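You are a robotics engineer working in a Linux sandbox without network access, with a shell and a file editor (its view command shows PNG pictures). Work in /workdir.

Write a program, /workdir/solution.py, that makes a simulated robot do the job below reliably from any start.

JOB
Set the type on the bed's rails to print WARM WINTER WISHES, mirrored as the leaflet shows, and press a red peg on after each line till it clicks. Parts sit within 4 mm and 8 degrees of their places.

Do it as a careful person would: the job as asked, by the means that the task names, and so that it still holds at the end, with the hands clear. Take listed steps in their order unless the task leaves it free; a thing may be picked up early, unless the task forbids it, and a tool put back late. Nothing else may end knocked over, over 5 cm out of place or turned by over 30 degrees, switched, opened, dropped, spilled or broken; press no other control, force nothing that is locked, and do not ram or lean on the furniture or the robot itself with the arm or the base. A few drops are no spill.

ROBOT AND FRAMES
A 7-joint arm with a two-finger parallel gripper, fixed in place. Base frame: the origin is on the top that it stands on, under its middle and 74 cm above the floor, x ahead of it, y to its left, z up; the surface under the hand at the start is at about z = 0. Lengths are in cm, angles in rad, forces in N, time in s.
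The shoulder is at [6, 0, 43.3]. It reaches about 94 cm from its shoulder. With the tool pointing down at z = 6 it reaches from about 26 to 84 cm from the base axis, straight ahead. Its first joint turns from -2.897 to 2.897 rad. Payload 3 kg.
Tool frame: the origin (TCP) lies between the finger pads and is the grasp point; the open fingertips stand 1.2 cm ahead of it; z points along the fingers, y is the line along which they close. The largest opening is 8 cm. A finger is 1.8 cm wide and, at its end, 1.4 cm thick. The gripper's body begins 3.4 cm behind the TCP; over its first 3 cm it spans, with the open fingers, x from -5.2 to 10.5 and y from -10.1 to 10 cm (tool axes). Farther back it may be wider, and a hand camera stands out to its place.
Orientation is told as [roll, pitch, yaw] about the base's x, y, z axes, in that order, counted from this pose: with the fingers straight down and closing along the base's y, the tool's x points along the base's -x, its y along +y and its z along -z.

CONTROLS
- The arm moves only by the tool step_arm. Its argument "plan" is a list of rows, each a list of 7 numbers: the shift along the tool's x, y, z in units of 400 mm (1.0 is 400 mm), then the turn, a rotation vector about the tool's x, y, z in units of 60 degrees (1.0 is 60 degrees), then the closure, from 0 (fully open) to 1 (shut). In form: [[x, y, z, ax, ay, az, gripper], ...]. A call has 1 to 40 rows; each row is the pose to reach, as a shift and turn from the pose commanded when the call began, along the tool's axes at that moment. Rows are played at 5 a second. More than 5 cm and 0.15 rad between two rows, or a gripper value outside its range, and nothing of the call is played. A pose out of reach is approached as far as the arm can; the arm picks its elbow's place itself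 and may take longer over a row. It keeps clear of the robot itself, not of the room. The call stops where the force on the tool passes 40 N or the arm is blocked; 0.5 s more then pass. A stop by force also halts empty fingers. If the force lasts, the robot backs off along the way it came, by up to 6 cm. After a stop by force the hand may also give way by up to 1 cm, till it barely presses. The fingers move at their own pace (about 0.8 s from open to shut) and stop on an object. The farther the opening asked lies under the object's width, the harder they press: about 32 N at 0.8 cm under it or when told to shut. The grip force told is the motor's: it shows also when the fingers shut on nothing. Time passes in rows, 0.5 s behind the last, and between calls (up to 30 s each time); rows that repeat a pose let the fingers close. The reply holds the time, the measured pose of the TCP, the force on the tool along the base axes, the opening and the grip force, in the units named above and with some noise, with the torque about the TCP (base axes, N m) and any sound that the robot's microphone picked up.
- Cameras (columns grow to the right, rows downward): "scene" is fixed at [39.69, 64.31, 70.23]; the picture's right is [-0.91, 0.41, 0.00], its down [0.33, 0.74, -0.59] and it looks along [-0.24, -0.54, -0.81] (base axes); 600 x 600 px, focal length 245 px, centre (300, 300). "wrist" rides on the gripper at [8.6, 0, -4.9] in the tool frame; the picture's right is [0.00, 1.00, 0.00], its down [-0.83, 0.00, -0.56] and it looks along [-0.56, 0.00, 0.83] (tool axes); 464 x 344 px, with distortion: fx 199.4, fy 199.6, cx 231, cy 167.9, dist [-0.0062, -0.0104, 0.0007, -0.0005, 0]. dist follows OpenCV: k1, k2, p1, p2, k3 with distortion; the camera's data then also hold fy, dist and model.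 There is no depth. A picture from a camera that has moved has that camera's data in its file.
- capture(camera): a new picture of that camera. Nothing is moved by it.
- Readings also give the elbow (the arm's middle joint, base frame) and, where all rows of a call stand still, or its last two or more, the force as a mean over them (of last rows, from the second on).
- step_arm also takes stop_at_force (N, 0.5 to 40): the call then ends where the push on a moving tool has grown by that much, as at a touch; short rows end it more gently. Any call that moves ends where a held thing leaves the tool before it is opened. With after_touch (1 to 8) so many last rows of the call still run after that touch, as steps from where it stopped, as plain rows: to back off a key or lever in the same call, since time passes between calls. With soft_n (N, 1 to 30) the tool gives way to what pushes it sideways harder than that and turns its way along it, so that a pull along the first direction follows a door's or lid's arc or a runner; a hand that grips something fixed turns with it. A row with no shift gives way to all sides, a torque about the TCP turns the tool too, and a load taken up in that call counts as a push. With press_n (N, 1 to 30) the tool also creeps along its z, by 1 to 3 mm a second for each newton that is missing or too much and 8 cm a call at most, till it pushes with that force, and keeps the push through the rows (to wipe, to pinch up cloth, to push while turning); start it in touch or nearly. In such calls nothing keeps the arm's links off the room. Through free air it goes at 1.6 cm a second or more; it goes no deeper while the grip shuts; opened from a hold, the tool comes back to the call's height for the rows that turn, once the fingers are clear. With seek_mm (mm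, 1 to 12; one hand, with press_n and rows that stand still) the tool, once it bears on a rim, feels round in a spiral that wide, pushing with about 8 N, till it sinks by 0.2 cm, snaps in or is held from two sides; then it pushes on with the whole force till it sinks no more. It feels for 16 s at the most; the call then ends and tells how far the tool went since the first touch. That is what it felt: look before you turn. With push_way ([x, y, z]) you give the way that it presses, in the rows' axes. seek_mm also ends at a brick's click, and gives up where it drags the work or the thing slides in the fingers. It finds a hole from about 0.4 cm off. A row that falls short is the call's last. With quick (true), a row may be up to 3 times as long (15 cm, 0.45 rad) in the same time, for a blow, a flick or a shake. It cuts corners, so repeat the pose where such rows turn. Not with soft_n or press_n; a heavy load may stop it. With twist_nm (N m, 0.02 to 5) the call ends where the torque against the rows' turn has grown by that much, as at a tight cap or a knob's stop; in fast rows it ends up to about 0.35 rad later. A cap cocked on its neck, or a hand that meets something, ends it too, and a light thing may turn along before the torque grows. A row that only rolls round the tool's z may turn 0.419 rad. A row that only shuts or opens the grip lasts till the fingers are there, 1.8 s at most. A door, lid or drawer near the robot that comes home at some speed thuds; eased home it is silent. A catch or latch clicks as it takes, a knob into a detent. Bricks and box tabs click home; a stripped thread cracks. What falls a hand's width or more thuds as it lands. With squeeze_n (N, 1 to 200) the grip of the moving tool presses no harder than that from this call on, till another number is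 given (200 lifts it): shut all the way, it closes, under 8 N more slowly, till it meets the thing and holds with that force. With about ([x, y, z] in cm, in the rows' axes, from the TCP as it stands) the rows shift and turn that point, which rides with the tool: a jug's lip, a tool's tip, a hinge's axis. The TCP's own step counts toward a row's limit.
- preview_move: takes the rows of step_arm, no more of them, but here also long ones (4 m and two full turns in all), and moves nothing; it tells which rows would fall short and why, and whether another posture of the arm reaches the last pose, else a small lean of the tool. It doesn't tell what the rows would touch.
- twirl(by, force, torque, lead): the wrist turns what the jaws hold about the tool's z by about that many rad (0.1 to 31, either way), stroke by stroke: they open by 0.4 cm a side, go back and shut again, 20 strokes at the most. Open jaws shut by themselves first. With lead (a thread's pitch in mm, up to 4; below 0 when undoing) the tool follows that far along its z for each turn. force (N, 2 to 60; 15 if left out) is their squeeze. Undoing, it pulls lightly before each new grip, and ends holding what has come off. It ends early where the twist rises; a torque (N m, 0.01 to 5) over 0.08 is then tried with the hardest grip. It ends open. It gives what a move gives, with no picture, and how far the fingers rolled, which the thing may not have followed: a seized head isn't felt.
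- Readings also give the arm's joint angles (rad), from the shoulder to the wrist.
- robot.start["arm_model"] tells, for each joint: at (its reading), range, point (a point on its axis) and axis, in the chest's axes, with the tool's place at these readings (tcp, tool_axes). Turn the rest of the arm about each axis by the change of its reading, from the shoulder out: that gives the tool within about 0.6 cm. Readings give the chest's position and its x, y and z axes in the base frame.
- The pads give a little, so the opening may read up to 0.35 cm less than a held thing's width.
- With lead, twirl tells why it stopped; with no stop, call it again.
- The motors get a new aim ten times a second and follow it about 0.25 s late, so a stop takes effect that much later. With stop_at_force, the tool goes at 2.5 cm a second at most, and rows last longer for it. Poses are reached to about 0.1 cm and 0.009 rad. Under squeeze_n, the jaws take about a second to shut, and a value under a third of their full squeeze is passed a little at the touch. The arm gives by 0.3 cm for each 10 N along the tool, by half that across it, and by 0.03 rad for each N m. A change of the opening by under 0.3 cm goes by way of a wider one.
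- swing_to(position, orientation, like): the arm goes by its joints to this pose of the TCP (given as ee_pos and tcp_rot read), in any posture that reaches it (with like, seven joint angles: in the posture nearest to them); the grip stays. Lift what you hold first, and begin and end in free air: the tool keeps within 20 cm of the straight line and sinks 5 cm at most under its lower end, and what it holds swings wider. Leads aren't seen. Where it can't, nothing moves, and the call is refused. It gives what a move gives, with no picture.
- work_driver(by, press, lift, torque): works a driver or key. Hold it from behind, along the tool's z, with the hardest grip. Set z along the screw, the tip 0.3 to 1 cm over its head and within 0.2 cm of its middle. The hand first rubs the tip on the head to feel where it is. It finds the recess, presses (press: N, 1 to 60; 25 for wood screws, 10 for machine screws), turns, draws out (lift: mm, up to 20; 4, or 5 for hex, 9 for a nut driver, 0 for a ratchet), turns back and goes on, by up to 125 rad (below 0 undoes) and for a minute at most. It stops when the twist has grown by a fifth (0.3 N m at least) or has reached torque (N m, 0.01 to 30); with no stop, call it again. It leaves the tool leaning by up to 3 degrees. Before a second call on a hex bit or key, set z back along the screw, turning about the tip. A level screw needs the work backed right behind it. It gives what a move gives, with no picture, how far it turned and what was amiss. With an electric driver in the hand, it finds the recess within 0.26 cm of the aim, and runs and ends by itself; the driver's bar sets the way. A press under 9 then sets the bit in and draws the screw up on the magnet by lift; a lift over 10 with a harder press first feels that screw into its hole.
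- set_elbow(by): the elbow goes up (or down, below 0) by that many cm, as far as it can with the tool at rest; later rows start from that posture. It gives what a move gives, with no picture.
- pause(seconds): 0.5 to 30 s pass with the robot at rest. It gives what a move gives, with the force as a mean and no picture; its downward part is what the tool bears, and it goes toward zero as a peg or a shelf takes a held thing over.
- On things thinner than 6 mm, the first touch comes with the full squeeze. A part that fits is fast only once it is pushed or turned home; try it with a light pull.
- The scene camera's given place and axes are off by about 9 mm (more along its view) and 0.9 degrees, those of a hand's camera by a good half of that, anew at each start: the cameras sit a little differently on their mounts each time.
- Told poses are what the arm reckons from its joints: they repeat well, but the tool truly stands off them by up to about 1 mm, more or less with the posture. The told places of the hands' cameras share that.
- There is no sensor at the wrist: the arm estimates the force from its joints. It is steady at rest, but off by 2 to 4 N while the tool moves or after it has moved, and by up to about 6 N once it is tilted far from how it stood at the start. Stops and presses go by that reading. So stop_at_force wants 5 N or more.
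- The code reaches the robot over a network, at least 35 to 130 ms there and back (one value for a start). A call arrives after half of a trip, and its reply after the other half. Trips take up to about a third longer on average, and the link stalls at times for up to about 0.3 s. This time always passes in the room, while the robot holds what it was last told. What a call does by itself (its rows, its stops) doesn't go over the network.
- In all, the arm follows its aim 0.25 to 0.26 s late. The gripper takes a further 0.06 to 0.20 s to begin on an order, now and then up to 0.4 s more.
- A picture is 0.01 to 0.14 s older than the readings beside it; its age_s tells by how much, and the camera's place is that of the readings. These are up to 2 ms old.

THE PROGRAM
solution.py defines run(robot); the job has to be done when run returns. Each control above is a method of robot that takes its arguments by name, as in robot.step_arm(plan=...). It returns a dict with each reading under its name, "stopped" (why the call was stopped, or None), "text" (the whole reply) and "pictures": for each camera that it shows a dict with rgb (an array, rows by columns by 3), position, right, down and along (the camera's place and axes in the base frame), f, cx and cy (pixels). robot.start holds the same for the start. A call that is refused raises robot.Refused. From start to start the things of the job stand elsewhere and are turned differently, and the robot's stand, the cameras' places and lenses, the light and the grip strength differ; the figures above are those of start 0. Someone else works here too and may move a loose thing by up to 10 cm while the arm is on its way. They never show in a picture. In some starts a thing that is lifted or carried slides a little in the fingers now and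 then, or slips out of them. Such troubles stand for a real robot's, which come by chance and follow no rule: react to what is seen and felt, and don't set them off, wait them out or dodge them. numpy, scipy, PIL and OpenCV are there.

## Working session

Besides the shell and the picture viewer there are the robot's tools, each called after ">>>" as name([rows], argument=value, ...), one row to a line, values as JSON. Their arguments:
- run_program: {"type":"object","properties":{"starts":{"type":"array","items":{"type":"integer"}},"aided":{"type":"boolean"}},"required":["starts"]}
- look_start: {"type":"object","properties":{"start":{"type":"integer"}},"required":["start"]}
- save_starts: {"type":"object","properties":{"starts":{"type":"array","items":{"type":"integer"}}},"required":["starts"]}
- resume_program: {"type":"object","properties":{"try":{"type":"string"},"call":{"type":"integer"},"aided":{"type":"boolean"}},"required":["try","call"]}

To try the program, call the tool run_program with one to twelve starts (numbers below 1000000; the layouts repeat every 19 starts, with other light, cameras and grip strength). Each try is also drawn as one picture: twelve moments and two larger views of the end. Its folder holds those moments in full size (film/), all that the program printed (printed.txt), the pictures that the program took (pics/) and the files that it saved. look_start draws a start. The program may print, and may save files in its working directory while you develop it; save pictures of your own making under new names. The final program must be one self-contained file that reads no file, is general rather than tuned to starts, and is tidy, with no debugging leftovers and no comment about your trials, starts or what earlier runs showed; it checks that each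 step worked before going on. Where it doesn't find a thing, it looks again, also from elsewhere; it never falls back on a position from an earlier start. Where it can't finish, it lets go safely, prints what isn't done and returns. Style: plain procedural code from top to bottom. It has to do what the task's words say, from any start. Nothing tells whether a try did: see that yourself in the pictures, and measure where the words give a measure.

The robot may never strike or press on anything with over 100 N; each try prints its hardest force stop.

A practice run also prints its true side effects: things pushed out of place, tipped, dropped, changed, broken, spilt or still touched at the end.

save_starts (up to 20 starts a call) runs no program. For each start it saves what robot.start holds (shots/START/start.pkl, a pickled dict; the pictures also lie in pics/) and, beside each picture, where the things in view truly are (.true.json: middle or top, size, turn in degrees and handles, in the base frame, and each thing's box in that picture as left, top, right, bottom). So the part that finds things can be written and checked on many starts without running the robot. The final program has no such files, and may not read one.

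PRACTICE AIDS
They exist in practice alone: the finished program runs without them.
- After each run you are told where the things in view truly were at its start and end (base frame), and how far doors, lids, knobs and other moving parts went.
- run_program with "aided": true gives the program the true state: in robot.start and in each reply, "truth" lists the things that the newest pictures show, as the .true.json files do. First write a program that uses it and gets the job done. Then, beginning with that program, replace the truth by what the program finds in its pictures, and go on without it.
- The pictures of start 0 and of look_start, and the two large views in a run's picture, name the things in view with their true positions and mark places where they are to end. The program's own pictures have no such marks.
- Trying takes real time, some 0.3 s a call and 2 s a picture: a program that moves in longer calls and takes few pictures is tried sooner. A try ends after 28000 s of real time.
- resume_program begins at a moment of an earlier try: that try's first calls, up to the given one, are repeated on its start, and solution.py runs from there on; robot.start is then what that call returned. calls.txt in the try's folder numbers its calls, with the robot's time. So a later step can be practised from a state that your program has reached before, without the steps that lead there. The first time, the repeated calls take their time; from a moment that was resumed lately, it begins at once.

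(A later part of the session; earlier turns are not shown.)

```bash
cd /workdir && cat src/00_head.py src/10_geom.py src/20_arm.py src/30_move.py
```

```text
"""Sets WARM WINTER WISHES in wooden type on the bed's rails and pegs each line.

Lengths are in cm and angles in rad. A pose is a 4 x 4 matrix in the base frame.
The bed's frame lies on the table under the bed's middle, with x along the rails
toward the brass stops and y toward the leaflet. A block's frame lies in its middle,
with x along its groove, y toward the head of its letter and z out of its face.
"""
from functools import lru_cache
from itertools import product
from types import SimpleNamespace

import cv2
import numpy as np
from scipy.ndimage import gaussian_filter
from scipy.optimize import least_squares
from scipy.spatial.transform import Rotation

MAT_SIZE, MAT_RIM, MAT_TOP, MAT_MIDDLE = (66.62, 26.6), 0.4, 0.9, (0.0, 4.48)
BED_SIZE, BED_EDGE, BED_TOP = (23.1, 15.22), 1.9, 2.05
RAILS, RAIL_LENGTHS, RAIL_TOP = (4.8, 0.0, -4.8), (12.66, 12.82, 12.73), 2.55
STUDS, STUD_TOP = (-6.94, -7.12, -7.02), 3.2
STOP_SIZE, STOP_TOP, STOP_FACE = (0.8, 3.0), 3.3, 7.0
LEAFLET_SIZE, LEAFLET_LEAN, LEAFLET_FOOT = (42.0, 29.7), 0.52, (0.0, 23.5)
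PLATE = ((-25.0, -12.6, 0.0), (15.0, 21.7, 10.0))

LINES = ("WARM*", "WINTER", "WISHES")
WIDTHS = {"W": 3.02, "A": 2.22, "R": 2.12, "M": 2.32, "*": 2.73, "I": 1.31, "N": 2.04, "T": 2.35, "E": 1.93,
          "S": 2.18, "H": 2.01}
SYMMETRIC = "IN*"
LOOKALIKE_TURNS = {"*": (np.pi / 3, -np.pi / 3), "S": (np.pi,), "H": (np.pi,)}
BLOCK_LENGTH, BLOCK_HEIGHT, RELIEF = 3.0, 2.3, 0.2
TYPE_TOP = BED_TOP + BLOCK_HEIGHT
GROOVE_WIDTH, GROOVE_DEPTH = 0.48, 0.68
PEG, PEG_RADIUS, PEG_HEIGHT, PEG_CHAMFER = "o", 1.08, 2.2, 0.12
ALL_KINDS = "".join(line + PEG for line in LINES)

# Outlines of the mirrored letters in mm, clockwise, with their holes counterclockwise.
GLYPHS = {
    "W": [[(-13.5, 11.5), (-9.2, 11.5), (-5.8, -4.5), (-2.3, 11.5), (2.3, 11.5), (5.8, -4.5), (9.2, 11.5),
           (13.5, 11.5), (8.4, -11.5), (3.5, -11.5), (0, 4.5), (-3.5, -11.5), (-8.4, -11.5)]],
    "A": [[(-9.6, -11.5), (-2.3, 11.5), (2.3, 11.5), (9.6, -11.5), (5.3, -11.5), (3.6, -6), (-3.6, -6), (-5.3, -11.5)],
          [(-2.4, -2), (2.4, -2), (0, 5.8)]],
    "R": [[(9, 11.5), (9, -11.5), (4.8, -11.5), (4.8, -2.8), (0.2, -2.8), (-4.5, -11.5), (-9, -11.5), (-4, -2),
           (-7.2, 0.5), (-8.2, 4.5), (-7, 9), (-2.5, 11.5)],
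          [(4.8, 7.6), (-2, 7.6), (-4, 4.4), (-2, 1.2), (4.8, 1.2)]],
    "M": [[(-10.1, 11.5), (-4.5, 11.5), (0, -3.5), (4.5, 11.5), (10.1, 11.5), (10.1, -11.5), (6.2, -11.5), (6.2, 4),
           (1.4, -11.5), (-1.4, -11.5), (-6.2, 4), (-6.2, -11.5), (-10.1, -11.5)]],
    "*": [[(radius * np.cos(np.radians(arm + by)), -radius * np.sin(np.radians(arm + by))) for arm in range(0, 360, 60)
           for by, radius in ((0, 12.3), (7, 11.3), (18, 8.4), (30, 9.4), (42, 8.4), (53, 11.3))]],
    "I": [[(-2.1, 11.5), (2.1, 11.5), (2.1, -11.5), (-2.1, -11.5)]],
    "N": [[(-8.6, 11.5), (-4.5, 11.5), (-4.5, -5), (3.7, 11.5), (8.6, 11.5), (8.6, -11.5), (4.5, -11.5), (4.5, 5),
           (-3.7, -11.5), (-8.6, -11.5)]],
    "T": [[(-8.4, 11.5), (8.4, 11.5), (8.4, 7.6), (2.1, 7.6), (2.1, -11.5), (-2.1, -11.5), (-2.1, 7.6), (-8.4, 7.6)]],
    "E": [[(-7.5, 11.5), (8, 11.5), (8, -11.5), (-8, -11.5), (-8, -7.7), (3.8, -7.7), (3.8, -2), (-6.5, -2),
           (-6.5, 2), (3.8, 2), (3.8, 7.6), (-7.5, 7.6)]],
    "S": [[(-7.8, 5.6), (-6, 9.6), (-2, 11.7), (2, 11.7), (6, 9.6), (7.7, 5), (6, 0.7), (2, -1.5), (-2.5, -2.8),
           (-4.2, -5), (-2.5, -7.5), (0.5, -8), (3.5, -7), (4.8, -4.6), (8.6, -5.4), (6.5, -9.7), (2, -11.9),
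           (-2, -11.9), (-6.5, -9.7), (-8.5, -5), (-6.5, -0.5), (-2, 1.7), (2, 2.9), (3.3, 5), (2, 7.2), (0, 7.8),
           (-2.7, 7), (-3.8, 4.9)]],
    "H": [[(-8.6, 11.5), (-4.3, 11.5), (-4.3, 2.5), (4.3, 2.5), (4.3, 11.5), (8.6, 11.5), (8.6, -11.5), (4.3, -11.5),
           (4.3, -1.6), (-4.3, -1.6), (-4.3, -11.5), (-8.6, -11.5)]],
}

SHORT_ENOUGH = 0.24
UNREAD = "?"
CREASE, CROWN, ROUND, DARK, GLYPH = range(5)
WARM, INK, RED = (1, 0, -1), (1, -2, 1), (1, -1, 0)
CAMERA_AT, SIGHT_TILT = (8.6, 0.0, -4.9), 0.42
DOWN = np.diag([-1.0, 1.0, -1.0])
UP = np.array([0.0, 0.0, 1.0])

# Views that cover the bed and the table: the point in the bed's frame, the distance, the slant and the heading.
BED_VIEWS = ((0, 8, 28, 0.3, 1.57), (0, 0, 18, 0.42, 2.9), (0, 0, 17, 0.0, 1.57), (0, 0, 18, 0.42, 0.2))
TABLE_VIEWS = ((-14, 19, 20, 0.3, 0.4), (-12, -14, 22, 0.2, 1.57), (-33, -11, 22, 0.2, 1.57), (-37, 5, 22, 0.2, 1.57),
               (-33, 18, 21, 0.1, 1.57), (-11, 19, 21, 0.0, 1.57), (11, 19, 21, 0.0, 1.57), (32, 18, 21, 0.1, 1.57),
               (34, 4, 22, 0.2, 1.57), (29, -8, 22, 0.2, 1.57), (9, -14, 22, 0.2, 1.57), (14, 19, 20, 0.3, 2.7))

now = SimpleNamespace()


# ---------------------------------------------------------------- geometry

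def pose(place=(0, 0, 0), axes=np.eye(3)):
    result = np.eye(4)
    result[:3, :3], result[:3, 3] = axes, place
    return result


def turn(x=0.0, y=0.0, z=0.0):
    return Rotation.from_rotvec([x, y, z]).as_matrix()


def flat_pose(x, y, yaw, z=0.0):
    return pose((x, y, z), turn(z=yaw))


def nudge(step):
    """The small motion given as a shift and a rotation vector."""
    return pose(step[:3], turn(*step[3:6]))


def shifted(frame, by):
    return pose(frame[:3, 3] + by, frame[:3, :3])


def carry(frame, points):
    return np.asarray(points, float) @ frame[:3, :3].T + frame[:3, 3]


def local(frame, points):
    return (np.asarray(points, float) - frame[:3, 3]) @ frame[:3, :3]


def yaw_of(frame):
    return np.arctan2(frame[1, 0], frame[0, 0])


def rotation_vector(axes):
    return Rotation.from_matrix(axes).as_rotvec()


def apart(a, b):
    """The distance and the angle between two poses."""
    return (np.linalg.norm(a[:3, 3] - b[:3, 3]),
            np.linalg.norm(rotation_vector(a[:3, :3].T @ b[:3, :3])))


def unit(vectors):
    vectors = np.asarray(vectors, float)
    return vectors / np.maximum(np.linalg.norm(vectors, axis=-1, keepdims=True), 1e-9)


def grid(*ranges):
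    return np.stack(np.meshgrid(*ranges, indexing="ij"), -1).reshape(-1, len(ranges))


def box(low, high, frame=np.eye(4)):
    """A box between two corners, as the pose of its middle and its half sizes."""
    low, high = np.array(low, float), np.array(high, float)
    return frame @ pose((low + high) / 2), (high - low) / 2


def box_distance(solid, points):
    beyond = np.abs(local(solid[0], points)) - solid[1]
    return np.linalg.norm(np.maximum(beyond, 0), axis=-1) + np.minimum(beyond.max(-1), 0)


def distance_to(solids, points):
    return np.min([box_distance(solid, points) for solid in solids], 0)


def box_skin(low, high, spacing):
    """Points spread over the faces of a box."""
    points = grid(*[np.linspace(a, b, int(np.ceil((b - a) / spacing)) + 1) for a, b in zip(low, high)])
    return points[(np.isclose(points, low) | np.isclose(points, high)).any(1)]


# ---------------------------------------------------------------- the arm's model

def read_arm_model(start):
    model = start["arm_model"]
    chest = pose(start["chest position"], np.array(start["chest axes"]).T)
    now.joint_zero = np.array(model["at"])
    now.joint_range = np.array(model["range"])
    now.joint_points = carry(chest, model["point"])
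    now.joint_axes = unit(np.array(model["axis"]) @ chest[:3, :3].T)
    now.tool_zero = told_pose(start)


def told_pose(reply):
    return pose(reply["ee_pos"], Rotation.from_euler("xyz", reply["tcp_rot"]).as_matrix() @ DOWN)


def arm_shape(joints):
    """Tool poses, joint points and joint axes for rows of joint angles."""
    link = np.tile(np.eye(4), (len(joints), 1, 1))
    points, axes = [], []
    for k, (point, axis) in enumerate(zip(now.joint_points, now.joint_axes)):
        points.append(link[:, :3, :3] @ point + link[:, :3, 3])
        axes.append(link[:, :3, :3] @ axis)
        step = np.tile(np.eye(4), (len(joints), 1, 1))
        step[:, :3, :3] = Rotation.from_rotvec(np.outer(joints[:, k] - now.joint_zero[k], axis)).as_matrix()
        step[:, :3, 3] = point - step[:, :3, :3] @ point
        link = link @ step
    return link @ now.tool_zero, np.stack(points, 1), np.stack(axes, 1)


def solve_joints(tools, seeds=None):
    """Joint angles for many tool poses, and for each whether it is reached."""
    tools = np.asarray(tools)
    low, high = now.joint_range[:, 0] + 0.04, now.joint_range[:, 1] - 0.04
    if seeds is None:
        wrist = tools[:, :3, 3] - 20 * tools[:, :3, 2] - now.joint_points[0]
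        heading = np.arctan2(wrist[:, 1], wrist[:, 0])
        roll = heading - np.arctan2(-tools[:, 0, 1], tools[:, 1, 1])
        middle = (low[6] + high[6]) / 2
        seeds = np.tile([0, 0.4, 0, 2.2, 0, 0.5, 0], (len(tools), 1))
        seeds[:, 0], seeds[:, 6] = heading, (roll - middle + np.pi) % (2 * np.pi) - np.pi + middle
    joints = np.clip(np.broadcast_to(seeds, (len(tools), 7)), low, high)
    for step in range(30):
        reached, points, axes = arm_shape(joints)
        miss = np.hstack([(tools[:, :3, 3] - reached[:, :3, 3]) / 30,
                          rotation_vector(tools[:, :3, :3] @ reached[:, :3, :3].transpose(0, 2, 1))])
        slopes = np.concatenate([np.cross(axes, reached[:, None, :3, 3] - points) / 30, axes], 2)
        room = np.minimum(joints - low, high - joints)
        drift = 0.3 * np.clip(0.3 - room, 0, 1) * np.sign((low + high) / 2 - joints)
        drift[:, 2] -= 0.1 * joints[:, 2]
        drift *= step < 22
        wanted = miss - np.einsum("nk,nkj->nj", drift, slopes)
        weighted = slopes * np.clip(room / 0.1, 0.05, 1)[:, :, None]
        pull = np.linalg.solve(slopes.transpose(0, 2, 1) @ weighted + 1e-3 * np.eye(6), wanted[:, :, None])
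        change = drift + (weighted @ pull)[:, :, 0]
        change *= 0.4 / np.maximum(np.abs(change).max(1, keepdims=True), 0.4)
        joints = np.clip(joints + change, low, high)
    return joints, np.abs(miss).max(1) < 0.003


def posture_strain(joints):
    """Grows as joints near their limits, the arm nears its full stretch or the elbow swings out."""
    room = np.minimum(joints - now.joint_range[:, 0], now.joint_range[:, 1] - joints)
    return ((np.clip(1 - room / 0.3, 0, 1) ** 2).sum(1) + np.clip((0.95 - joints[:, 3]) / 0.4, 0, 2) ** 2
            + 2 * np.clip(np.abs(joints[:, 2]) - 0.35, 0, 1))


# ---------------------------------------------------------------- keeping clear

HAND_POINTS = np.vstack([
    box_skin((-2.2, -10.1, -5.4), (2.2, 10.1, -3.5), 1.7),
    box_skin((-3.2, -10.4, -10.5), (3.2, 10.4, -5.4), 3.5),
    box_skin((-5.2, -4.5, -10.5), (-3.2, 4.5, -5.0), 2.3),
    box_skin((7.2, -1.8, -7.6), (11.2, 1.8, -3.4), 1.8),
    box_skin((-6.5, -6.5, -15.5), (6.5, 6.5, -11.5), 6.5)])
FINGER_SECTIONS = ((1.2, 1.4), (0.6, 1.45), (0.0, 1.5), (-0.7, 1.65), (-1.5, 2.2), (-2.4, 2.6), (-3.4, 2.7))


def finger_points(opening):
    return np.array([(x, side * (opening / 2 + part * thick), z) for z, thick in FINGER_SECTIONS
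                     for x in (-0.9, 0, 0.9) for part in (0, 0.5, 1) for side in (-1, 1)])


def walls():
    """The back wall with what stands along it, and the side wall."""
    return [box((-200, 43, 0), (200, 200, 200), now.bed), box((-200, 31, 0), (-30, 43, 12), now.bed),
            box((48, 27, 0), (200, 43, 20), now.bed), box((69, -200, 0), (200, 200, 200), now.bed)]


def screens():
    """The leaflet and the plate that the robot stands on."""
    width, height = LEAFLET_SIZE
    return [box((-width / 2, 0, -30), (width / 2, height, 0), now.leaflet), box(*PLATE)]


def big_solids():
    """The walls and the screens, the table, the robot's own column and the post behind it."""
    return walls() + screens() + [box((-200, -200, -50), (200, 200, 0)), box((-10, -8, 10), (13.5, 8, 45)),
                                  box((-25, 8, 10), (-10, 22, 120))]


def fixtures():
    """The mat, the bed and the stops."""
    middle, half = np.array(MAT_MIDDLE), np.array(MAT_SIZE) / 2 + MAT_RIM
    return [box((*(middle - half), -5), (*(middle + half), MAT_TOP), now.bed),
            box((-BED_SIZE[0] / 2, -BED_SIZE[1] / 2, -5), (BED_SIZE[0] / 2, BED_SIZE[1] / 2, BED_TOP), now.bed)
            ] + [box((STOP_FACE, rail - 1.5, 0), (STOP_FACE + STOP_SIZE[0], rail + 1.5, STOP_TOP), now.bed) for rail in RAILS]


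def small_solids(but=None):
    """The fixtures with the rails and the studs, and all known parts but one."""
    rails = [box((STOP_FACE - length, rail - 0.2, 0), (STOP_FACE, rail + 0.2, RAIL_TOP), now.bed)
             for length, rail in zip(RAIL_LENGTHS, RAILS)]
    studs = [box((stud - 0.3, rail - 0.3, 0), (stud + 0.3, rail + 0.3, STUD_TOP), now.bed) for stud, rail in zip(STUDS, RAILS)]
    return fixtures() + rails + studs + [(part.pose, part.size / 2) for part in now.parts
                                         if part is not but and part is not now.held]


def clearance(tools, points, solids):
    """For each tool pose, the least distance from the given tool points to the solids."""
    tools = np.asarray(tools)
    spots = points @ tools[:, :3, :3].transpose(0, 2, 1) + tools[:, None, :3, 3]
    span = np.linalg.norm(points, axis=1).max()
    least = np.full(len(tools), 3.0)
    for solid in solids:
        near = box_distance(solid, tools[:, :3, 3]) < span + 3
        if near.any():
            least[near] = np.minimum(least[near], box_distance(solid, spots[near]).min(1))
    return least


def arm_clearance(joints):
    """For each posture, the least distance from the wrist, the forearm and the elbow to the big solids."""
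    tools, points, axes = arm_shape(joints)
    elbow, wrist, side = points[:, 3], points[:, 5], axes[:, 5]
    balls = np.stack([tools[:, :3, 3] - 17 * tools[:, :3, 2], tools[:, :3, 3] - 25 * tools[:, :3, 2],
                      wrist, wrist + 8 * side, 0.7 * wrist + 0.3 * elbow + 7 * side,
                      0.4 * wrist + 0.6 * elbow], 1)
    return np.min([box_distance(solid, balls).min(1) - 5.5 for solid in big_solids()]
                  + [box_distance(solid, elbow) - 11.5 for solid in walls()], 0)


def free_room(tools, joints, opening):
    """How far the whole robot stays from everything, beyond its safety margin."""
    points = np.vstack([HAND_POINTS, finger_points(opening)])
    if now.held:
        points = np.vstack([points, carry(now.grip, box_skin(-now.held.size / 2, now.held.size / 2, 1.0))])
    return np.minimum(clearance(tools, points, big_solids() + small_solids()), arm_clearance(joints)) - 1.2


# ---------------------------------------------------------------- moving

def note(reply):
    now.reply = reply
    now.tool = told_pose(reply)
    now.joints = np.array(reply["joint angles"])
    if now.held:
        now.held.pose = now.tool @ now.grip
    return reply


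def play(poses, opening=None, **options):
    """Runs the tool through nearby poses in one call; an opening is kept from then on."""
    if opening is not None:
        now.opening = opening
    rows = []
    for target in poses:
        step = np.linalg.inv(now.tool) @ target
        rows.append([*(step[:3, 3] / 40), *(rotation_vector(step[:3, :3]) / (np.pi / 3)), 1 - now.opening / 8])
    try:
        reply = note(now.robot.step_arm(plan=np.array(rows).tolist(), **options))
    except now.robot.Refused:
        DBG('REFUSED')
        return False
    distance, angle = apart(now.tool, poses[-1])
    return not reply["stopped"] and distance < 1.2 and angle < 0.05


def line(start, end, stride=4.5):
    """Poses on the straight way from one pose to another."""
    distance, angle = apart(start, end)
    count = int(max(1, np.ceil(distance / stride), np.ceil(angle / 0.14)))
    vector = rotation_vector(start[:3, :3].T @ end[:3, :3])
    return [pose(start[:3, 3] + part * (end[:3, 3] - start[:3, 3]), start[:3, :3] @ turn(*(part * vector)))
            for part in np.arange(1, count + 1) / count]


def elbow_room():
    """How far the elbow stays from the walls."""
    return min(box_distance(wall, now.reply["elbow"]) for wall in walls()) - 7.5


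def mind_elbow():
    """Raises an elbow that has swung out toward a wall."""
    if elbow_room() < 7:
        try:
            note(now.robot.set_elbow(by=12))
        except now.robot.Refused:
            pass
        DBG('elbow', elbow_room(), now.joints)


def follow(poses, opening=None):
    """Runs the tool along a fine path in few rows and calls; if it meets something, it goes back and shuns that goal."""
    rows = [now.tool]
    for target, ahead in zip(poses, poses[1:] + [None]):
        distance, angle = apart(rows[-1], target if ahead is None else ahead)
        if ahead is None or distance > 4.5 or angle > 0.14:
            rows += line(rows[-1], target)
    first, least_room = 1, min(2.5, elbow_room() - 0.3)
    while first < len(rows):
        last = first + 1
        while last < min(len(rows), first + min(40, elbow_room() / 3)) and apart(now.tool, rows[last])[1] < 3.0:
            last += 1
        arrived = play(rows[first:last], opening)
        mind_elbow()
        if elbow_room() < least_room or any(word in str(now.reply["stopped"]) for word in ("blocked", "force")):
            now.shunned.append((rows[-1], (7, 0.5)))
            reached = np.argmin([np.dot(apart(now.tool, row), (1, 30)) for row in rows[:last]])
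            play(line(now.tool, rows[max(0, reached - 2)], 2.0))
            return False
        if not arrived:
            return False
        first = last
    return True


def shunning(tools):
    """An extra cost for tool poses near one that the arm failed to get to, or to grip from."""
    return np.array([3.0 * sum(np.all(np.less(apart(tool, goal), near)) for goal, near in now.shunned) for tool in tools])


def joint_path(tools, postures):
    """Poses and postures that lead through the given ones, evenly in the joints."""
    poses, steps = [], []
    errors = np.linalg.inv(arm_shape(np.array(postures))[0]) @ np.array(tools)
    errors = np.hstack([errors[:, :3, 3], rotation_vector(errors[:, :3, :3])])
    for k in range(len(tools) - 1):
        count = int(max(np.abs(postures[k + 1] - postures[k]).max() / 0.035, apart(tools[k], tools[k + 1])[0])) + 1
        parts = np.arange(1, count + 1)[:, None] / count
        joints = postures[k] + parts * (postures[k + 1] - postures[k])
        poses += [tool @ nudge(errors[k] + part * (errors[k + 1] - errors[k]))
                  for tool, part in zip(arm_shape(joints)[0], parts)]
        steps.append(joints)
    return poses, np.vstack(steps)


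def raised(tool, posture, height):
    """A pose above the given one, drawn toward the arm's easy range as far as it must be."""
    outward = unit((tool[:3, 3] - now.joint_points[0]) * [1, 1, 0])
    tools = [shifted(tool, UP * height + outward * out) for out in (0, -3, 3, -7, 7, -12, 12, -20)]
    joints, reached = solve_joints(tools, posture)
    best = np.argmax(np.minimum(free_room(tools, joints, now.opening), 0.5) + 10 * reached)
    return tools[best], joints[best]


def stopovers(target, posture):
    """Ever wider ways to a pose, as the poses and postures between: none, over both ends, or first a step aside."""
    yield []
    for height in (1.5, 3.5, 7, 12, 20):
        yield [raised(now.tool, now.joints, height), raised(target, posture, height)]
    steps = [shifted(now.tool, turn(z=heading) @ (18, 0, 4)) for heading in np.arange(8) * np.pi / 4]
    for step, joints, reached in zip(steps, *solve_joints(steps, now.joints)):
        if reached:
            yield [(step, joints), raised(target, posture, 12)]


def travel(target, posture, opening=None):
    """Goes through free air to a pose, on the first way that is clear."""
    widest = max(now.opening, opening or 0, now.reply["gripper_width"])
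    best = None
    for between in stopovers(target, posture):
        poses, joints = joint_path(*zip((now.tool, now.joints), *between, (target, posture)))
        checked = np.array([now.tool] + poses[::2] + [target])
        room = free_room(checked, np.vstack([now.joints, joints[::2], posture]), widest)
        allowed = [room[end] + 0.25 * np.linalg.norm(checked[:, :3, 3] - checked[end, :3, 3], axis=1) for end in (0, -1)]
        spare = (room - np.minimum(np.min(allowed, 0), 0)).min()
        if best is None or spare > best[0] + 0.1:
            best = spare, poses
        if best[0] > -0.3:
            break
    DBG('travel', len(between), round(best[0], 2), len(best[1]))
    return best[0] > -1.0 and follow(best[1], opening)


def creep(target, force, stride=0.5):
    """Moves straight to a pose and stops at a touch; tells whether it got there."""
    return play(line(now.tool, target, max(stride, apart(now.tool, target)[0] / 39)), stop_at_force=force)


def rise(height):
    """Lifts the tool straight along its pads, gently at first."""
    way = rising_way(now.tool)
    clear = shifted(now.tool, min(height, 1.8) * way)
    return play(line(now.tool, clear, 0.6) + line(clear, shifted(now.tool, height * way), 2.0))


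def rising_way(tool):
    """The most upward way that runs along the pads."""
    return unit(UP - tool[:3, 1] * tool[2, 1])
```

```bash
cd /workdir && cat src/40_cam.py src/50_edges.py src/55_bed.py
```

```text
# ---------------------------------------------------------------- pictures

def make_view(picture, on_hand):
    axes = Rotation.from_matrix(np.array([picture["right"], picture["down"], picture["along"]], float).T)
    rgb = np.asarray(picture["rgb"])
    return SimpleNamespace(
        told=pose(picture["position"], axes.as_matrix()), on_hand=on_hand, tool=now.tool,
        opening=now.reply["gripper_width"], rgb=rgb, maps={},
        focal=np.array([picture["f"], picture.get("fy", picture["f"])], float),
        centre=np.array([picture["cx"], picture["cy"]], float) - 0.5,
        dist=np.array(picture.get("dist", np.zeros(5)), float))


def snap(camera="wrist"):
    view = make_view(now.robot.capture(camera=camera)["pictures"][camera], camera == "wrist")
    SAVE(view)
    return view


def camera_of(view):
    return view.told @ now.mount if view.on_hand else view.told


def project(view, points, camera=None):
    seen = local(camera_of(view) if camera is None else camera, points)
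    depth = np.maximum(seen[..., 2], 0.01)
    x, y = seen[..., 0] / depth, seen[..., 1] / depth
    square = np.minimum(x * x + y * y, 3.0)
    k1, k2, p1, p2 = view.dist[:4]
    scale = 1 + square * (k1 + square * k2)
    return np.stack([x * scale + 2 * p1 * x * y + p2 * (square + 2 * x * x),
                     y * scale + 2 * p2 * x * y + p1 * (square + 2 * y * y)], -1) * view.focal + view.centre


def rays(view, pixels):
    plain = cv2.undistortPoints(((np.reshape(pixels, (-1, 1, 2)) - view.centre) / view.focal), np.eye(3), view.dist)
    return unit(np.c_[plain[:, 0], np.ones(len(plain))] @ camera_of(view)[:3, :3].T)


def sample(image, pixels):
    """The image's values at an array of pixel places; zero outside of it."""
    flat = pixels.reshape(-1, 2).astype(np.float32)
    padded = np.resize(flat, (len(flat) // 1024 + 1, 1024, 2))
    values = cv2.remap(image, padded, None, cv2.INTER_LINEAR)
    return values.reshape(-1, *image.shape[2:])[:len(flat)].reshape(pixels.shape[:-1] + image.shape[2:])


def greenness(view):
    red, green, blue = cv2.split(cv2.GaussianBlur(view.rgb.astype(np.float32), (0, 0), 1.0) + 6)
    return np.clip(np.minimum(np.log(green / red) / 0.25, np.log(green / blue) / 0.1 + 1), 0, 1)


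def find_mat(views):
    """The bed's rough pose, from the mat's green shape as the views show it from above."""
    xs, ys = np.arange(-40.0, 120.0), np.arange(-80.0, 110.0)
    spots = grid(xs, ys, [MAT_TOP])
    green = np.max([sample(greenness(view), project(view, spots)) for view in views], 0)
    green = green.reshape(len(xs), len(ys)).astype(np.float32)
    patch = grid(np.arange(-42.0, 43), np.arange(-42.0, 43), [0])
    best = 0, None
    for yaw in np.radians(np.arange(0, 360, 2)):
        at = (patch @ turn(z=yaw))[:, :2]
        on_mat = np.clip((np.array(MAT_SIZE) / 2 - np.abs(at - MAT_MIDDLE)).min(1) + 0.5, 0, 1)
        on_bed = np.clip((np.array(BED_SIZE) / 2 - np.abs(at)).min(1) + 0.5, 0, 1)
        shape = on_mat - on_bed
        match = cv2.matchTemplate(green, (2 * shape - 1).reshape(85, 85).astype(np.float32), cv2.TM_CCORR)
        i, j = np.unravel_index(match.argmax(), match.shape)
        if match[i, j] / shape.sum() > best[0]:
            best = match[i, j] / shape.sum(), flat_pose(xs[i + 42], ys[j + 42], yaw)
    return best


def view_poses(target, distances, headings, slants):
    """Tool poses whose camera sees a point clear of the fingers, and the choices that gave each."""
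    choices = grid(distances, headings, slants)
    tools = []
    for distance, heading, slant in choices:
        axes = turn(z=heading) @ turn(y=SIGHT_TILT - slant) @ DOWN
        sight = axes @ [-np.sin(SIGHT_TILT), 0, np.cos(SIGHT_TILT)]
        tools.append(pose(target - distance * sight - axes @ CAMERA_AT, axes))
    return np.array(tools), choices


def go_to_best(tools, costs, opening=None):
    """Goes to the free pose with the least cost and effort; tells its number, or None."""
    joints, reached = solve_joints(tools)
    costs = costs + shunning(tools) + posture_strain(joints) + 0.3 * np.abs(joints - now.joints).max(1)
    order = [k for k in np.argsort(costs) if reached[k]]
    order = [k for k, room in zip(order, free_room(tools[order], joints[order], 8.0)) if room > 1.0] if order else []
    for k in order[:4]:
        if travel(tools[k], joints[k], opening):
            return k
    return None


def look_at(target, distance, slant, heading=None):
    """A wrist picture of a point, taken as nearly as can be from the distance and the side asked for."""
    headings = (heading or 0.0) + np.radians(np.arange(-180, 180, 20))
    tools, choices = view_poses(target, distance + np.array([0, 4, 9, 15]), headings, slant + np.arange(-0.5, 0.6, 0.25))
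    costs = 0.12 * (choices[:, 0] - distance) + 1.5 * np.abs(choices[:, 2] - slant)
    if heading is not None:
        costs += np.abs(choices[:, 1] - heading)
    return [] if go_to_best(tools, costs, 8.0) is None else [snap()]


# ---------------------------------------------------------------- fitting models to edges

def tones(view):
    """The picture on a scale where its grain is about even."""
    if "tones" not in view.maps:
        view.maps["tones"] = np.sqrt(cv2.GaussianBlur(view.rgb.astype(np.float32), (0, 0), 0.5) + 4)
    return view.maps["tones"]


def open_view(view, margin=5):
    """1 where the picture shows the room and not the robot's hand."""
    if ("open", margin) not in view.maps:
        mask = np.ones(view.rgb.shape[:2], np.uint8)
        if view.on_hand:
            points = finger_points(view.opening)
            for side in (-1, 1):
                for near, far in zip(FINGER_SECTIONS, FINGER_SECTIONS[1:]):
                    piece = points[(points[:, 1] * side >= 0) & np.isin(points[:, 2], (near[0], far[0]))]
                    corners = cv2.convexHull(project(view, carry(view.tool, piece)).astype(np.int32))
                    cv2.fillConvexPoly(mask, corners, 0)
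            body = carry(view.tool, [(2.2, 0, -3.7)])
            mask[int(project(view, body)[0, 1]):] = 0
        mask = cv2.erode(mask, np.ones((2 * margin + 1,) * 2, np.uint8)).astype(np.float32)
        mask[[0, -1]] = mask[:, [0, -1]] = 0
        view.maps["open", margin] = mask
    return view.maps["open", margin]


def edge_points(segments, spacing, inset=0.0):
    """Points along straight edges, the edges' directions there and each point's edge number."""
    points, directions, numbers = [], [], []
    for number, (start, end) in enumerate(np.asarray(segments, float)):
        length = np.linalg.norm(end - start)
        count = max(1, round((length - 2 * inset) / spacing))
        along = inset + (np.arange(count) + 0.5) * (length - 2 * inset) / count
        points.append(start + along[:, None] * unit(end - start))
        directions.append(np.tile(unit(end - start), (count, 1)))
        numbers += [number] * count
    return np.vstack(points), np.vstack(directions), np.array(numbers)


def outline(middle, size, height):
    """The four edges of a level rectangle, counterclockwise."""
    corners = np.array([(-1, -1), (1, -1), (1, 1), (-1, 1)]) * np.array(size) / 2 + middle
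    corners = np.c_[corners, np.full(4, height)]
    return np.stack([corners, np.roll(corners, -1, 0)], 1)


def hidden(eye, points, solids):
    """Which points have one of the solids between them and the eye."""
    result = np.zeros(len(points), bool)
    for frame, half in solids:
        start, way = local(frame, eye), (points - eye) @ frame[:3, :3] + 1e-9
        a, b = (-half - start) / way, (half - start) / way
        enter, leave = np.minimum(a, b).max(1), np.maximum(a, b).min(1)
        result |= (enter < leave) & (enter < 0.995) & (leave > 0)
    return result


def seek_edges(view, image, points, directions, reach, signed=False, margin=5):
    """Searches across each projected edge point for the strongest step of the image.

    Gives the places found, the normals there and the steps' strengths, zero where
    nothing is seen. A signed search wants the image to fall to the edge's right.
    """
    pixels = project(view, points)
    along = unit(project(view, points + 0.05 * directions) - pixels)
    normals = along[:, ::-1] * [-1, 1]
    offsets = np.arange(-reach - 1, reach + 1.01, 0.5)
    spots = pixels[:, None] + offsets[:, None] * normals[:, None]
    profile = sum(sample(image, spots + shift * along[:, None]) for shift in (-1, 0, 1)) / 3
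    steps = profile[:, :-2] - profile[:, 2:]
    steps = np.maximum(steps, 0) if signed else np.linalg.norm(steps, axis=-1)
    peaks = (steps[:, 1:-1] >= steps[:, :-2]) & (steps[:, 1:-1] > steps[:, 2:])
    peaks &= sample(open_view(view, margin), spots[:, 2:-2]) > 0.99
    worth = peaks * steps[:, 1:-1] * np.exp(-0.7 * (offsets[2:-2] / reach) ** 2)
    best, rows = worth.argmax(1), np.arange(len(points))
    before, peak, after = (steps[rows, best + k] for k in range(3))
    offset = offsets[best + 2] + 0.25 * (after - before) / np.maximum(2 * peak - before - after, 1e-6)
    strength = np.where((worth[rows, best] > 0) & (sample(open_view(view, margin), pixels) > 0.99), peak, 0)
    return pixels + np.clip(offset, -reach, reach)[:, None] * normals, normals, strength


def edge_misses(view, points, found, camera=None):
    places, normals, weights = found
    return ((project(view, points, camera) - places) * normals).sum(1) * weights


# ---------------------------------------------------------------- the bed, the leaflet and the camera's mount

def tint(view, mix):
    return tones(view) @ np.float32(mix) / tones(view).mean(2)


def bed_edges(view, bed, reach, with_mat):
    """Points on the edges of the bed, its stops and the mat, and where the view shows them."""
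    segments = [outline(MAT_MIDDLE, MAT_SIZE, MAT_TOP), outline((0, 0), BED_SIZE, BED_EDGE)[:, ::-1]]
    segments += [outline((STOP_FACE + STOP_SIZE[0] / 2, rail), STOP_SIZE, STOP_TOP) for rail in RAILS]
    points, directions, numbers = edge_points(np.vstack(segments), 0.7, 0.25)
    spots, directions = carry(bed, points), directions @ bed[:3, :3].T
    camera = camera_of(view)
    eye = camera[:3, 3]
    behind = ((eye - spots) * np.cross(UP, directions)).sum(1)
    usable = (local(camera, spots)[:, 2] > 3) & (np.linalg.norm(spots - eye, axis=1) < 45)
    usable &= ~hidden(eye, spots, [(part.pose, part.size / 2 + 0.3) for part in now.parts])
    green = usable & (((numbers < 4) & with_mat) | ((numbers // 4 == 1) & (behind < 0.5)))
    brass = usable & (numbers >= 8) & (behind > -0.5) & (reach < 6)
    kept, found = [np.zeros((0, 3))], [(np.zeros((0, 2)), np.zeros((0, 2)), np.zeros(0))]
    for chosen, mix, least in ((green, (-0.75, 1, -0.25), 0.025), (brass, (0.5, 0.5, -1), 0.04)):
        if chosen.any():
            places, normals, strength = seek_edges(view, tint(view, mix), spots[chosen], directions[chosen],
                                                   reach, signed=True, margin=15 if reach > 10 else 5)
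            seen = strength > least
            kept.append(points[chosen][seen])
            found.append((places[seen], normals[seen], np.ones(seen.sum())))
    return np.vstack(kept), [np.concatenate(column) for column in zip(*found)]


def calibrate(views):
    """Fits the wrist camera's place on its mount and the bed's pose; tells whether they fit."""
    values = np.r_[np.zeros(6), now.bed[:2, 3], yaw_of(now.bed)]
    spread = np.array([1, 1, 1, 0.02, 0.02, 0.02, 10, 10, 1])
    prior = values.copy()
    for reach in (24, 14, 8, 4, 2, 2):
        seen = [bed_edges(view, now.bed, reach, True) for view in views]

        def misses(values):
            mount, bed = nudge(values[:6]), flat_pose(*values[6:])
            return np.concatenate([edge_misses(view, carry(bed, points), found, view.told @ mount)
                                   for view, (points, found) in zip(views, seen)] + [(values - prior) / spread])

        fit = least_squares(misses, values, loss="soft_l1", f_scale=max(0.4, reach / 8), x_scale=spread, max_nfev=12)
        values = fit.x
        now.mount, now.bed = nudge(values[:6]), flat_pose(*values[6:])
    DBG('calib', values[:3], np.degrees(values[3:6]), values[6:8], np.degrees(values[8]), len(fit.fun), np.median(np.abs(fit.fun)))
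    return len(fit.fun) > 120 * len(views) / 2 and np.median(np.abs(fit.fun)) < 0.75


def find_leaflet(views):
    """Fits the leaflet's pose to its foot and lower sides, where its paper meets the table's wood."""
    half = LEAFLET_SIZE[0] / 2
    corners = np.array([(half, 5, 0), (half, 0, 0), (-half, 0, 0), (-half, 5, 0)])
    points, directions, _ = edge_points(np.stack([corners[:-1], corners[1:]], 1), 0.6, 0.4)

    def leaflet(values):
        return now.bed @ flat_pose(*values) @ pose(axes=turn(x=np.pi / 2 - LEAFLET_LEAN))

    choices = grid(np.arange(-14, 14.1, 1), LEAFLET_FOOT[1] + np.arange(-5, 5.1, 1), (-0.08, -0.04, 0, 0.04, 0.08))
    beside = points + np.array([1, -1])[:, None, None] * np.cross(UP, directions)
    spots = np.array([carry(leaflet(values), beside) for values in choices])
    contrast = 0
    for view in views:
        pixels = project(view, spots)
        wood, paper = np.moveaxis(sample(tint(view, WARM), pixels), 1, 0)
        usable = (sees(view, spots, 45) & (sample(greenness(view), pixels) < 0.3)).all(1)
        contrast = contrast + (usable * np.clip(wood - paper, -0.1, 0.1)).sum(1)
    prior = values = choices[contrast.argmax()]
    for reach in (12, 6, 3):
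        seen = []
        for view in views:
            spots = carry(leaflet(values), points)
            places, normals, strength = seek_edges(view, tint(view, (1, 0, -1)), spots,
                                                   directions @ leaflet(values)[:3, :3].T, reach, signed=True)
            good = (strength > 0.02) & (np.linalg.norm(spots - camera_of(view)[:3, 3], axis=1) < 45)
            paper = sample(greenness(view), places + 3 * normals) < 0.3
            seen.append((view, points[good & paper], (places[good & paper], normals[good & paper], 1.0)))
        values = least_squares(lambda values: np.concatenate(
            [edge_misses(view, carry(leaflet(values), kept), found) for view, kept, found in seen]
            + [(values - prior) / (3, 3, 0.1)]), values, loss="cauchy", f_scale=reach / 4).x
    DBG('leaflet', values[:2], np.degrees(values[2]), sum(len(s[1]) for s in seen))
    now.leaflet = leaflet(values)
```

```bash
cd /workdir && sed -n 1,300p src/60_parts.py
```

```text
# ---------------------------------------------------------------- fitting a part to pictures

def new_part(kind, frame, width=None):
    size = (2 * PEG_RADIUS, 2 * PEG_RADIUS, PEG_HEIGHT) if kind == PEG else (width or WIDTHS[kind], BLOCK_LENGTH, BLOCK_HEIGHT)
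    return SimpleNamespace(kind=kind, pose=frame, size=np.array(size), read=0.0, slot=None, tries=0, examined=False,
                           views=[])


def corners_of(part):
    if part.kind != PEG:
        return carry(part.pose, grid(*[(-half, half) for half in part.size / 2]))
    angles, ends = grid(np.radians(np.arange(0, 360, 15)), (-0.5, 0.5)).T
    return carry(part.pose, np.c_[np.cos(angles) * PEG_RADIUS, np.sin(angles) * PEG_RADIUS, ends * PEG_HEIGHT])


def ground(points):
    """The height of the table, the mat, the bed or the set type under points."""
    at = local(now.bed, points)[..., :2]
    on_mat = (np.abs(at - MAT_MIDDLE) < np.array(MAT_SIZE) / 2 + MAT_RIM).all(-1)
    height = np.where((np.abs(at) < np.array(BED_SIZE) / 2).all(-1), BED_TOP, on_mat * MAT_TOP)
    for part in now.parts:
        if part.slot and np.max(points[..., 2]) > TYPE_TOP - 0.5:
            over = (np.abs(local(part.pose, points)[..., :2]) < part.size[:2] / 2).all(-1)
            height = np.where(over & (points[..., 2] > TYPE_TOP - 0.5), TYPE_TOP, height)
    return height


def learn_wood(views):
    """Notes the table's colour, against which all other colours are judged."""
    spots = carry(now.bed, grid(np.arange(-44, 44.0, 2), (-17, -14, -11, 20), [0]))
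    seen = np.vstack([sample(view.rgb, project(view, spots))[sees(view, spots, 40)] for view in views])
    logs = np.log(seen + 10.0)
    now.wood = np.float32(np.median(logs - logs.mean(1, keepdims=True), 0))


def hue(view, mix):
    """A map of how far the picture's colour differs from the table's in one way."""
    if mix not in view.maps:
        logs = np.log(cv2.GaussianBlur(view.rgb.astype(np.float32), (0, 0), 0.7) + 10)
        view.maps[mix] = (logs - now.wood) @ np.float32(mix)
    return view.maps[mix]


def sees(view, points, within=100):
    eye = camera_of(view)[:3, 3]
    return (sample(open_view(view), project(view, points)) > 0.99) & (np.linalg.norm(points - eye, axis=-1) < within)


@lru_cache(None)
def part_edges(kind, width):
    """Points on a part's edges, with their directions, the normals of the two faces there and their sort."""
    rows = []

    def add(start, end, one, other, sort, spacing):
        points, directions, _ = edge_points([(start, end)], spacing, min(0.1, np.linalg.norm(end - start) / 4))
        rows.extend((point, direction, one, other, (sort,) * 3) for point, direction in zip(points, directions))

    if kind == PEG:
        angles = np.radians(np.arange(0, 361, 10))
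        ring, axis = np.c_[np.cos(angles), np.sin(angles), 0 * angles], UP * PEG_HEIGHT / 2
        foot, shoulder = PEG_RADIUS * ring - axis, PEG_RADIUS * ring + axis - PEG_CHAMFER * UP
        crown = (PEG_RADIUS - PEG_CHAMFER) * ring + axis
        for k, outward in enumerate(unit(ring[:-1] + ring[1:])):
            add(foot[k], shoulder[k], turn(z=-np.radians(10)) @ outward, outward, ROUND, 0.25)
            add(foot[k], foot[k + 1], -UP, outward, ROUND, 1)
            add(shoulder[k], shoulder[k + 1], outward, outward + UP, ROUND, 1)
            add(crown[k], crown[k + 1], UP, outward + UP, CROWN, 1)
    else:
        end, slit, foot = BLOCK_LENGTH / 2, GROOVE_WIDTH / 2, -BLOCK_HEIGHT / 2
        top, roof, across = -foot - RELIEF, foot + GROOVE_DEPTH, np.array([width / 2, 0, 0])
        profile = np.array([(0, slit, foot), (0, end, foot), (0, end, top), (0, -end, top), (0, -end, foot),
                            (0, -slit, foot), (0, -slit, roof), (0, slit, roof)])
        normals = np.cross(np.roll(profile, -1, 0) - profile, across)
        for k, (a, b) in enumerate(zip(profile, np.roll(profile, -1, 0))):
            for side in (-across, across):
                if k < 5:
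                    add(a + side, b + side, side, normals[k], CREASE, 0.3)
                else:
                    add(*(a + side, b + side)[::1 if side[0] > 0 else -1], side, side, DARK, 0.12)
            if k in (0, 5):
                add(*(a - across, a + across)[::1 if k else -1], -UP, -UP, DARK, 0.3)
            elif k < 5:
                add(a - across, a + across, normals[k - 1], normals[k], CREASE, 0.3)
        for polygon in GLYPHS.get(kind, []):
            corners = np.c_[np.array(polygon) / 10, np.full(len(polygon), -foot)]
            for a, b in zip(corners, np.roll(corners, -1, 0)):
                add(a, b, UP, np.cross(UP, b - a), GLYPH, 0.25)
    points, directions, one, other, sorts = np.array(rows, float).transpose(1, 0, 2)
    return points, directions, unit(one), unit(other), sorts[:, 0]


def facing_edges(part, eyes):
    """The part's edge points as eyes in its own frame see them, and which of them show."""
    points, _, one, other, sorts = part_edges(part.kind, part.size[0])
    sight = unit(eyes[..., None, :] - points)
    first, second = (sight * one).sum(-1), (sight * other).sum(-1)
    shown = np.select([sorts == CREASE, sorts == ROUND, sorts == CROWN],
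                      [np.maximum(first, second) > 0.1, first * second < 0, (first > 0.1) | (first * second < 0)], first > 0.3)
    near_side = ((sorts == GLYPH) & (second > 0))[..., None]
    if part.kind in GLYPHS:
        beside = points + 0.1 * other + np.where(near_side, RELIEF, -RELIEF) * sight / np.maximum(first, 0.3)[..., None]
        shown &= (sorts != GLYPH) | (sample(glyph_picture(part.kind), beside[..., :2] * 20 + 40) < 0.4) & (
            np.abs(beside[..., :2]) < part.size[:2] / 2 + 0.03).all(-1)
    return points - near_side * UP * RELIEF, shown


def other_solids(part):
    """What may hide a part: its neighbours, the mat, the bed, the stops, the leaflet and the stand."""
    return ([(other.pose, other.size / 2) for other in now.parts
             if other is not part and 1.2 < apart(other.pose, part.pose)[0] < 10]
            + [(frame, half - 0.05) for frame, half in fixtures()] + screens())


def edges_seen(view, part, reach, solids):
    """The part's edge points that a view should show, and what the search across each of them finds."""
    eye = camera_of(view)[:3, 3]
    _, directions, one, other, sorts = part_edges(part.kind, part.size[0])
    points, shown = facing_edges(part, local(part.pose, eye))
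    spots, directions = carry(part.pose, points), directions @ part.pose[:3, :3].T
    shown &= sees(view, spots) & ~hidden(eye, spots + 0.1 * UP, solids)
    places, normals, weights = np.zeros((len(spots), 2)), np.zeros((len(spots), 2)), np.zeros(len(spots))
    outward = np.sign((np.cross(directions, eye - spots) * (spots - part.pose[:3, 3])).sum(1))
    directions = np.where((sorts == ROUND)[:, None], directions * outward[:, None], directions)
    for chosen, mix in ((sorts <= CROWN, None), (sorts == ROUND, RED), (sorts >= DARK, (0, 1.5, 0))):
        chosen = chosen & shown
        if chosen.any():
            image = mixed(view, mix) if mix else tones(view)
            places[chosen], normals[chosen], strength = seek_edges(view, image, spots[chosen], directions[chosen], reach, bool(mix))
            weights[chosen] = strength ** 2 / (strength ** 2 + 0.25 ** 2)
    return spots[shown], places[shown], normals[shown], weights[shown], sorts[shown]


def mixed(view, mix):
    if ("mixed", mix) not in view.maps:
        view.maps["mixed", mix] = tones(view) @ np.float32(mix)
    return view.maps["mixed", mix]


def rest_terms(part):
    """Equations for a small motion that would set the part down on its ground, if it lies near enough."""
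    middle, axes = part.pose[:3, 3], part.pose[:3, :3]
    corners = corners_of(part)
    upward = axes[:, np.abs(axes[2]).argmax()]
    upward = upward * np.sign(upward[2])
    if part.kind == PEG and abs(axes[2, 2]) < 0.7:
        upward = unit(UP - axes[:, 2] * axes[2, 2])
    gap = ground(middle) - middle[2] + ((middle - corners) @ upward).max()
    if upward[2] > 0.985 and abs(gap) < 0.45:
        return np.eye(6)[2:5] * 60, np.r_[gap, np.cross(upward, UP)[:2]] * 60
    lowest = corners[corners[:, 2].argmin()]
    gap = ground(lowest) - lowest[2]
    firm = 15 * (abs(gap) < 0.45)
    return np.r_[UP, np.cross(lowest - middle, UP)][None] * firm, np.array([gap * firm])


def no_terms(_):
    return np.zeros((0, 6)), np.zeros(0)


def fit_part(part, views, reaches=(3, 2.5, 2, 1.5, 1.5), terms=rest_terms):
    """Moves a part until its edges lie on those in the pictures; its score tells how well they do."""
    solids = other_solids(part)
    for count, reach in enumerate(reaches):
        middle, slopes, misses, weights, sizes = part.pose[:3, 3], [], [], [], []
        for view in views:
            spots, places, normals, weight, sorts = edges_seen(view, part, reach, solids)
            pixels = project(view, spots + 0.01 * np.eye(4, 3)[:, None])
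            slope = ((pixels[:3] - pixels[3]) * normals).sum(2).T / 0.01
            slopes.append(np.c_[slope, np.cross(spots - middle, slope)])
            misses.append(((places - pixels[3]) * normals).sum(1))
            weights.append(weight)
            sizes.append(np.full(len(spots), 1 / np.sum((camera_of(view)[:3, 3] - middle) ** 2)))
        slopes, misses, weights, sizes = (np.concatenate(column) for column in (slopes, misses, weights, sizes))
        rows, wanted = terms(part) if count or len(reaches) < 3 else (np.eye(6)[2:5] * 5, np.zeros(3))
        step = np.zeros(6)
        for _ in range(4):
            robust = weights / (1 + ((misses - slopes @ step) / (0.3 * reach)) ** 2) ** 2
            step = np.linalg.solve(slopes.T @ (slopes * robust[:, None]) + rows.T @ rows + 10 * np.eye(6),
                                   slopes.T @ (robust * misses) + rows.T @ wanted)
        part.pose = pose(middle + step[:3], turn(*step[3:]) @ part.pose[:3, :3])
    support = weights / (1 + ((misses - slopes @ step) / 0.7) ** 4)
    part.score, part.evidence = (support * sizes).sum() / (sizes.sum() + 3 / 400), (support - 0.3).sum()
    return part


@lru_cache(None)
def glyph_picture(letter):
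    """The letter's ink, a pixel to the half millimetre with its middle at 40, as blurred as the camera sees it."""
    picture = np.zeros((81, 81), np.uint8)
    cv2.fillPoly(picture, [np.int32((np.array(polygon) * 2 + 40) * 16) for polygon in GLYPHS[letter]], 255, shift=4)
    return cv2.GaussianBlur(picture.astype(np.float32) / 255, (0, 0), 2.0)


def ink_on(face, points, views):
    """The ink at points of a plane, averaged over the views that face it; None where too few do."""
    spots, total, weight = carry(face, points), 0, 0
    for view in views:
        sight = camera_of(view)[:3, 3] - face[:3, 3]
        squareness = unit(sight) @ face[:3, 2]
        if squareness > 0.25:
            pixels = project(view, spots)
            worth = sample(open_view(view, 2), pixels) * (squareness / (sight @ sight) * 400) ** 3
            total, weight = total + worth * np.clip(sample(hue(view, INK), pixels), 0, 0.45), weight + worth
    return total / (weight + 1e-9) if np.mean(weight > 0) > 0.75 else None


def ink_match(part, views):
    """How well the ink on the block's face agrees with its letter, from 0 to 1."""
    points = grid(np.arange(-1.6, 1.61, 0.08), np.arange(-1.44, 1.45, 0.08), [0])
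    points = points[np.abs(points[:, 0]) < part.size[0] / 2 + 0.1]
    ink = ink_on(part.pose @ pose(UP * (BLOCK_HEIGHT - RELIEF) / 2), points, views)
    if ink is None or ink.std() < 0.025:
        return 0.0
    return np.corrcoef(ink, sample(glyph_picture(part.kind), points[:, :2] * 20 + 40))[0, 1]


# ---------------------------------------------------------------- finding parts

@lru_cache(None)
def glyph_bank():
    """Every letter at every turn, on a disc of points, ready for correlation."""
    cells = grid(np.arange(-13, 14), np.arange(-13, 14))
    cells = cells[np.hypot(*cells.T) < 13.5]
    choices = [(letter, angle) for letter in GLYPHS for angle in np.radians(np.arange(0, 360, 8))]
    bank = np.array([sample(glyph_picture(letter), cells @ turn(z=angle)[:2, :2] * 2.5 + 40) for letter, angle in choices])
    return cells, choices, np.float32(unit(bank - bank.mean(1, keepdims=True)))


def letter_guesses(faces, views, count):
    """The blocks whose letters best explain the ink on one of the given planes."""
    cells, choices, bank = glyph_bank()
    shifts = grid(np.arange(-11, 12), np.arange(-11, 12))
    points = grid(np.arange(-24, 25) / 8, np.arange(-24, 25) / 8, [0])
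    guesses = []
    for face in faces:
        ink = ink_on(face, points, views)
        if ink is not None and ink.std() > 0.015:
            windows = np.float32(ink)[((shifts[:, None] + cells + 24) * [49, 1]).sum(2)]
            windows -= windows.mean(1, keepdims=True)
            match = (windows / (np.linalg.norm(windows, axis=1, keepdims=True) + 0.2)) @ bank.T
            for k in np.argsort(-match.max(0))[:40]:
                shift = shifts[match[:, k].argmax()] / 8
                frame = face @ flat_pose(*shift, choices[k][1], (RELIEF - BLOCK_HEIGHT) / 2)
                guesses.append((match[:, k].max(), new_part(choices[k][0], frame)))
    return distinct([guess for guess in guesses if guess[0] > 0.4], count)


def distinct(guesses, count):
    """The best of scored guesses that differ from each other."""
    kept = []
    for _, part in sorted(guesses, key=lambda guess: -guess[0]):
        if len(kept) < count and not any(other.kind == part.kind and abs(other.size[0] - part.size[0]) < 0.1
                                         and np.all(np.less(apart(other.pose, part.pose), (0.6, 0.35))) for other in kept):
            kept.append(part)
    return kept


def slopes_of(view, blur):
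    """The picture's structure tensor."""
    if ("slopes", blur) not in view.maps:
        across, down = (cv2.Sobel(tones(view), cv2.CV_32F, k, 1 - k, scale=1 / 8) for k in (1, 0))
        tensor = np.dstack([(across * across).sum(2), (across * down).sum(2), (down * down).sum(2)])
        view.maps["slopes", blur] = cv2.GaussianBlur(tensor, (0, 0), blur)
    return view.maps["slopes", blur]


def edge_answers(view, part, frames, shifts, blur=0.8):
    """For a part at each pose moved by each shift: how much edge the view shows along its edges, and how much it should."""
    eye, turned = camera_of(view)[:3, 3], frames[:, :3, :3].transpose(0, 2, 1)
    points, shown = facing_edges(part, ((eye - frames[:, :3, 3])[:, None] @ frames[:, :3, :3])[:, 0])
    order = np.argsort(~shown, axis=1, kind="stable")[:, :shown.sum(1).max():2]
    rows = np.arange(len(frames))[:, None]
    spots = points[rows, order] @ turned + frames[:, None, :3, 3]
    along = unit(project(view, spots + 0.05 * part_edges(part.kind, part.size[0])[1][order] @ turned) - project(view, spots))
    middle, seen = frames[0, :3, 3], camera_of(view)
    growth = np.float32(local(seen, middle)[2] / local(seen, middle + shifts)[:, 2])[:, None, None, None]
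    pixels = np.float32(project(view, spots) - project(view, middle)) * growth + np.float32(project(view, middle + shifts))[:, None, None]
    xx, xy, yy = np.moveaxis(sample(slopes_of(view, blur), pixels), -1, 0)
    x, y = np.float32(np.moveaxis(along, -1, 0))
    answer = (xx * (y * y - 0.5 * x * x) + yy * (x * x - 0.5 * y * y) - 3 * xy * x * y) / (xx + yy + 0.06)
    worth = shown[rows, order] * sees(view, spots) * 400 / np.sum((eye - middle) ** 2)
    return (np.maximum(answer, 0) * worth).sum(2), worth.sum(1)


def shape_guesses(planes, views, parts, count):
    """Turns and shifts each given part over each plane, and keeps those whose edges fit best."""
    guesses = []
    for plane, part in product(planes, parts):
        shifts = grid(np.arange(-1.4, 1.41, 0.2), np.arange(-1.4, 1.41, 0.2), [0]) @ plane[:3, :3].T
        height = -corners_of(part)[:, 2].min()
        frames = np.array([plane @ flat_pose(0, 0, yaw, height) @ part.pose for yaw in np.radians(np.arange(0, 360, 12))])
        answers = [edge_answers(view, part, frames, shifts) for view in views[:3]]
        match = sum(total for total, _ in answers) / (sum(weight for _, weight in answers) + 5)
        guesses += [(match[:, k].max(), new_part(part.kind, shifted(frames[k], shifts[match[:, k].argmax()]), part.size[0]))
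                    for k in np.argsort(-match.max(0))[:6]]
    return distinct(guesses, count)
```

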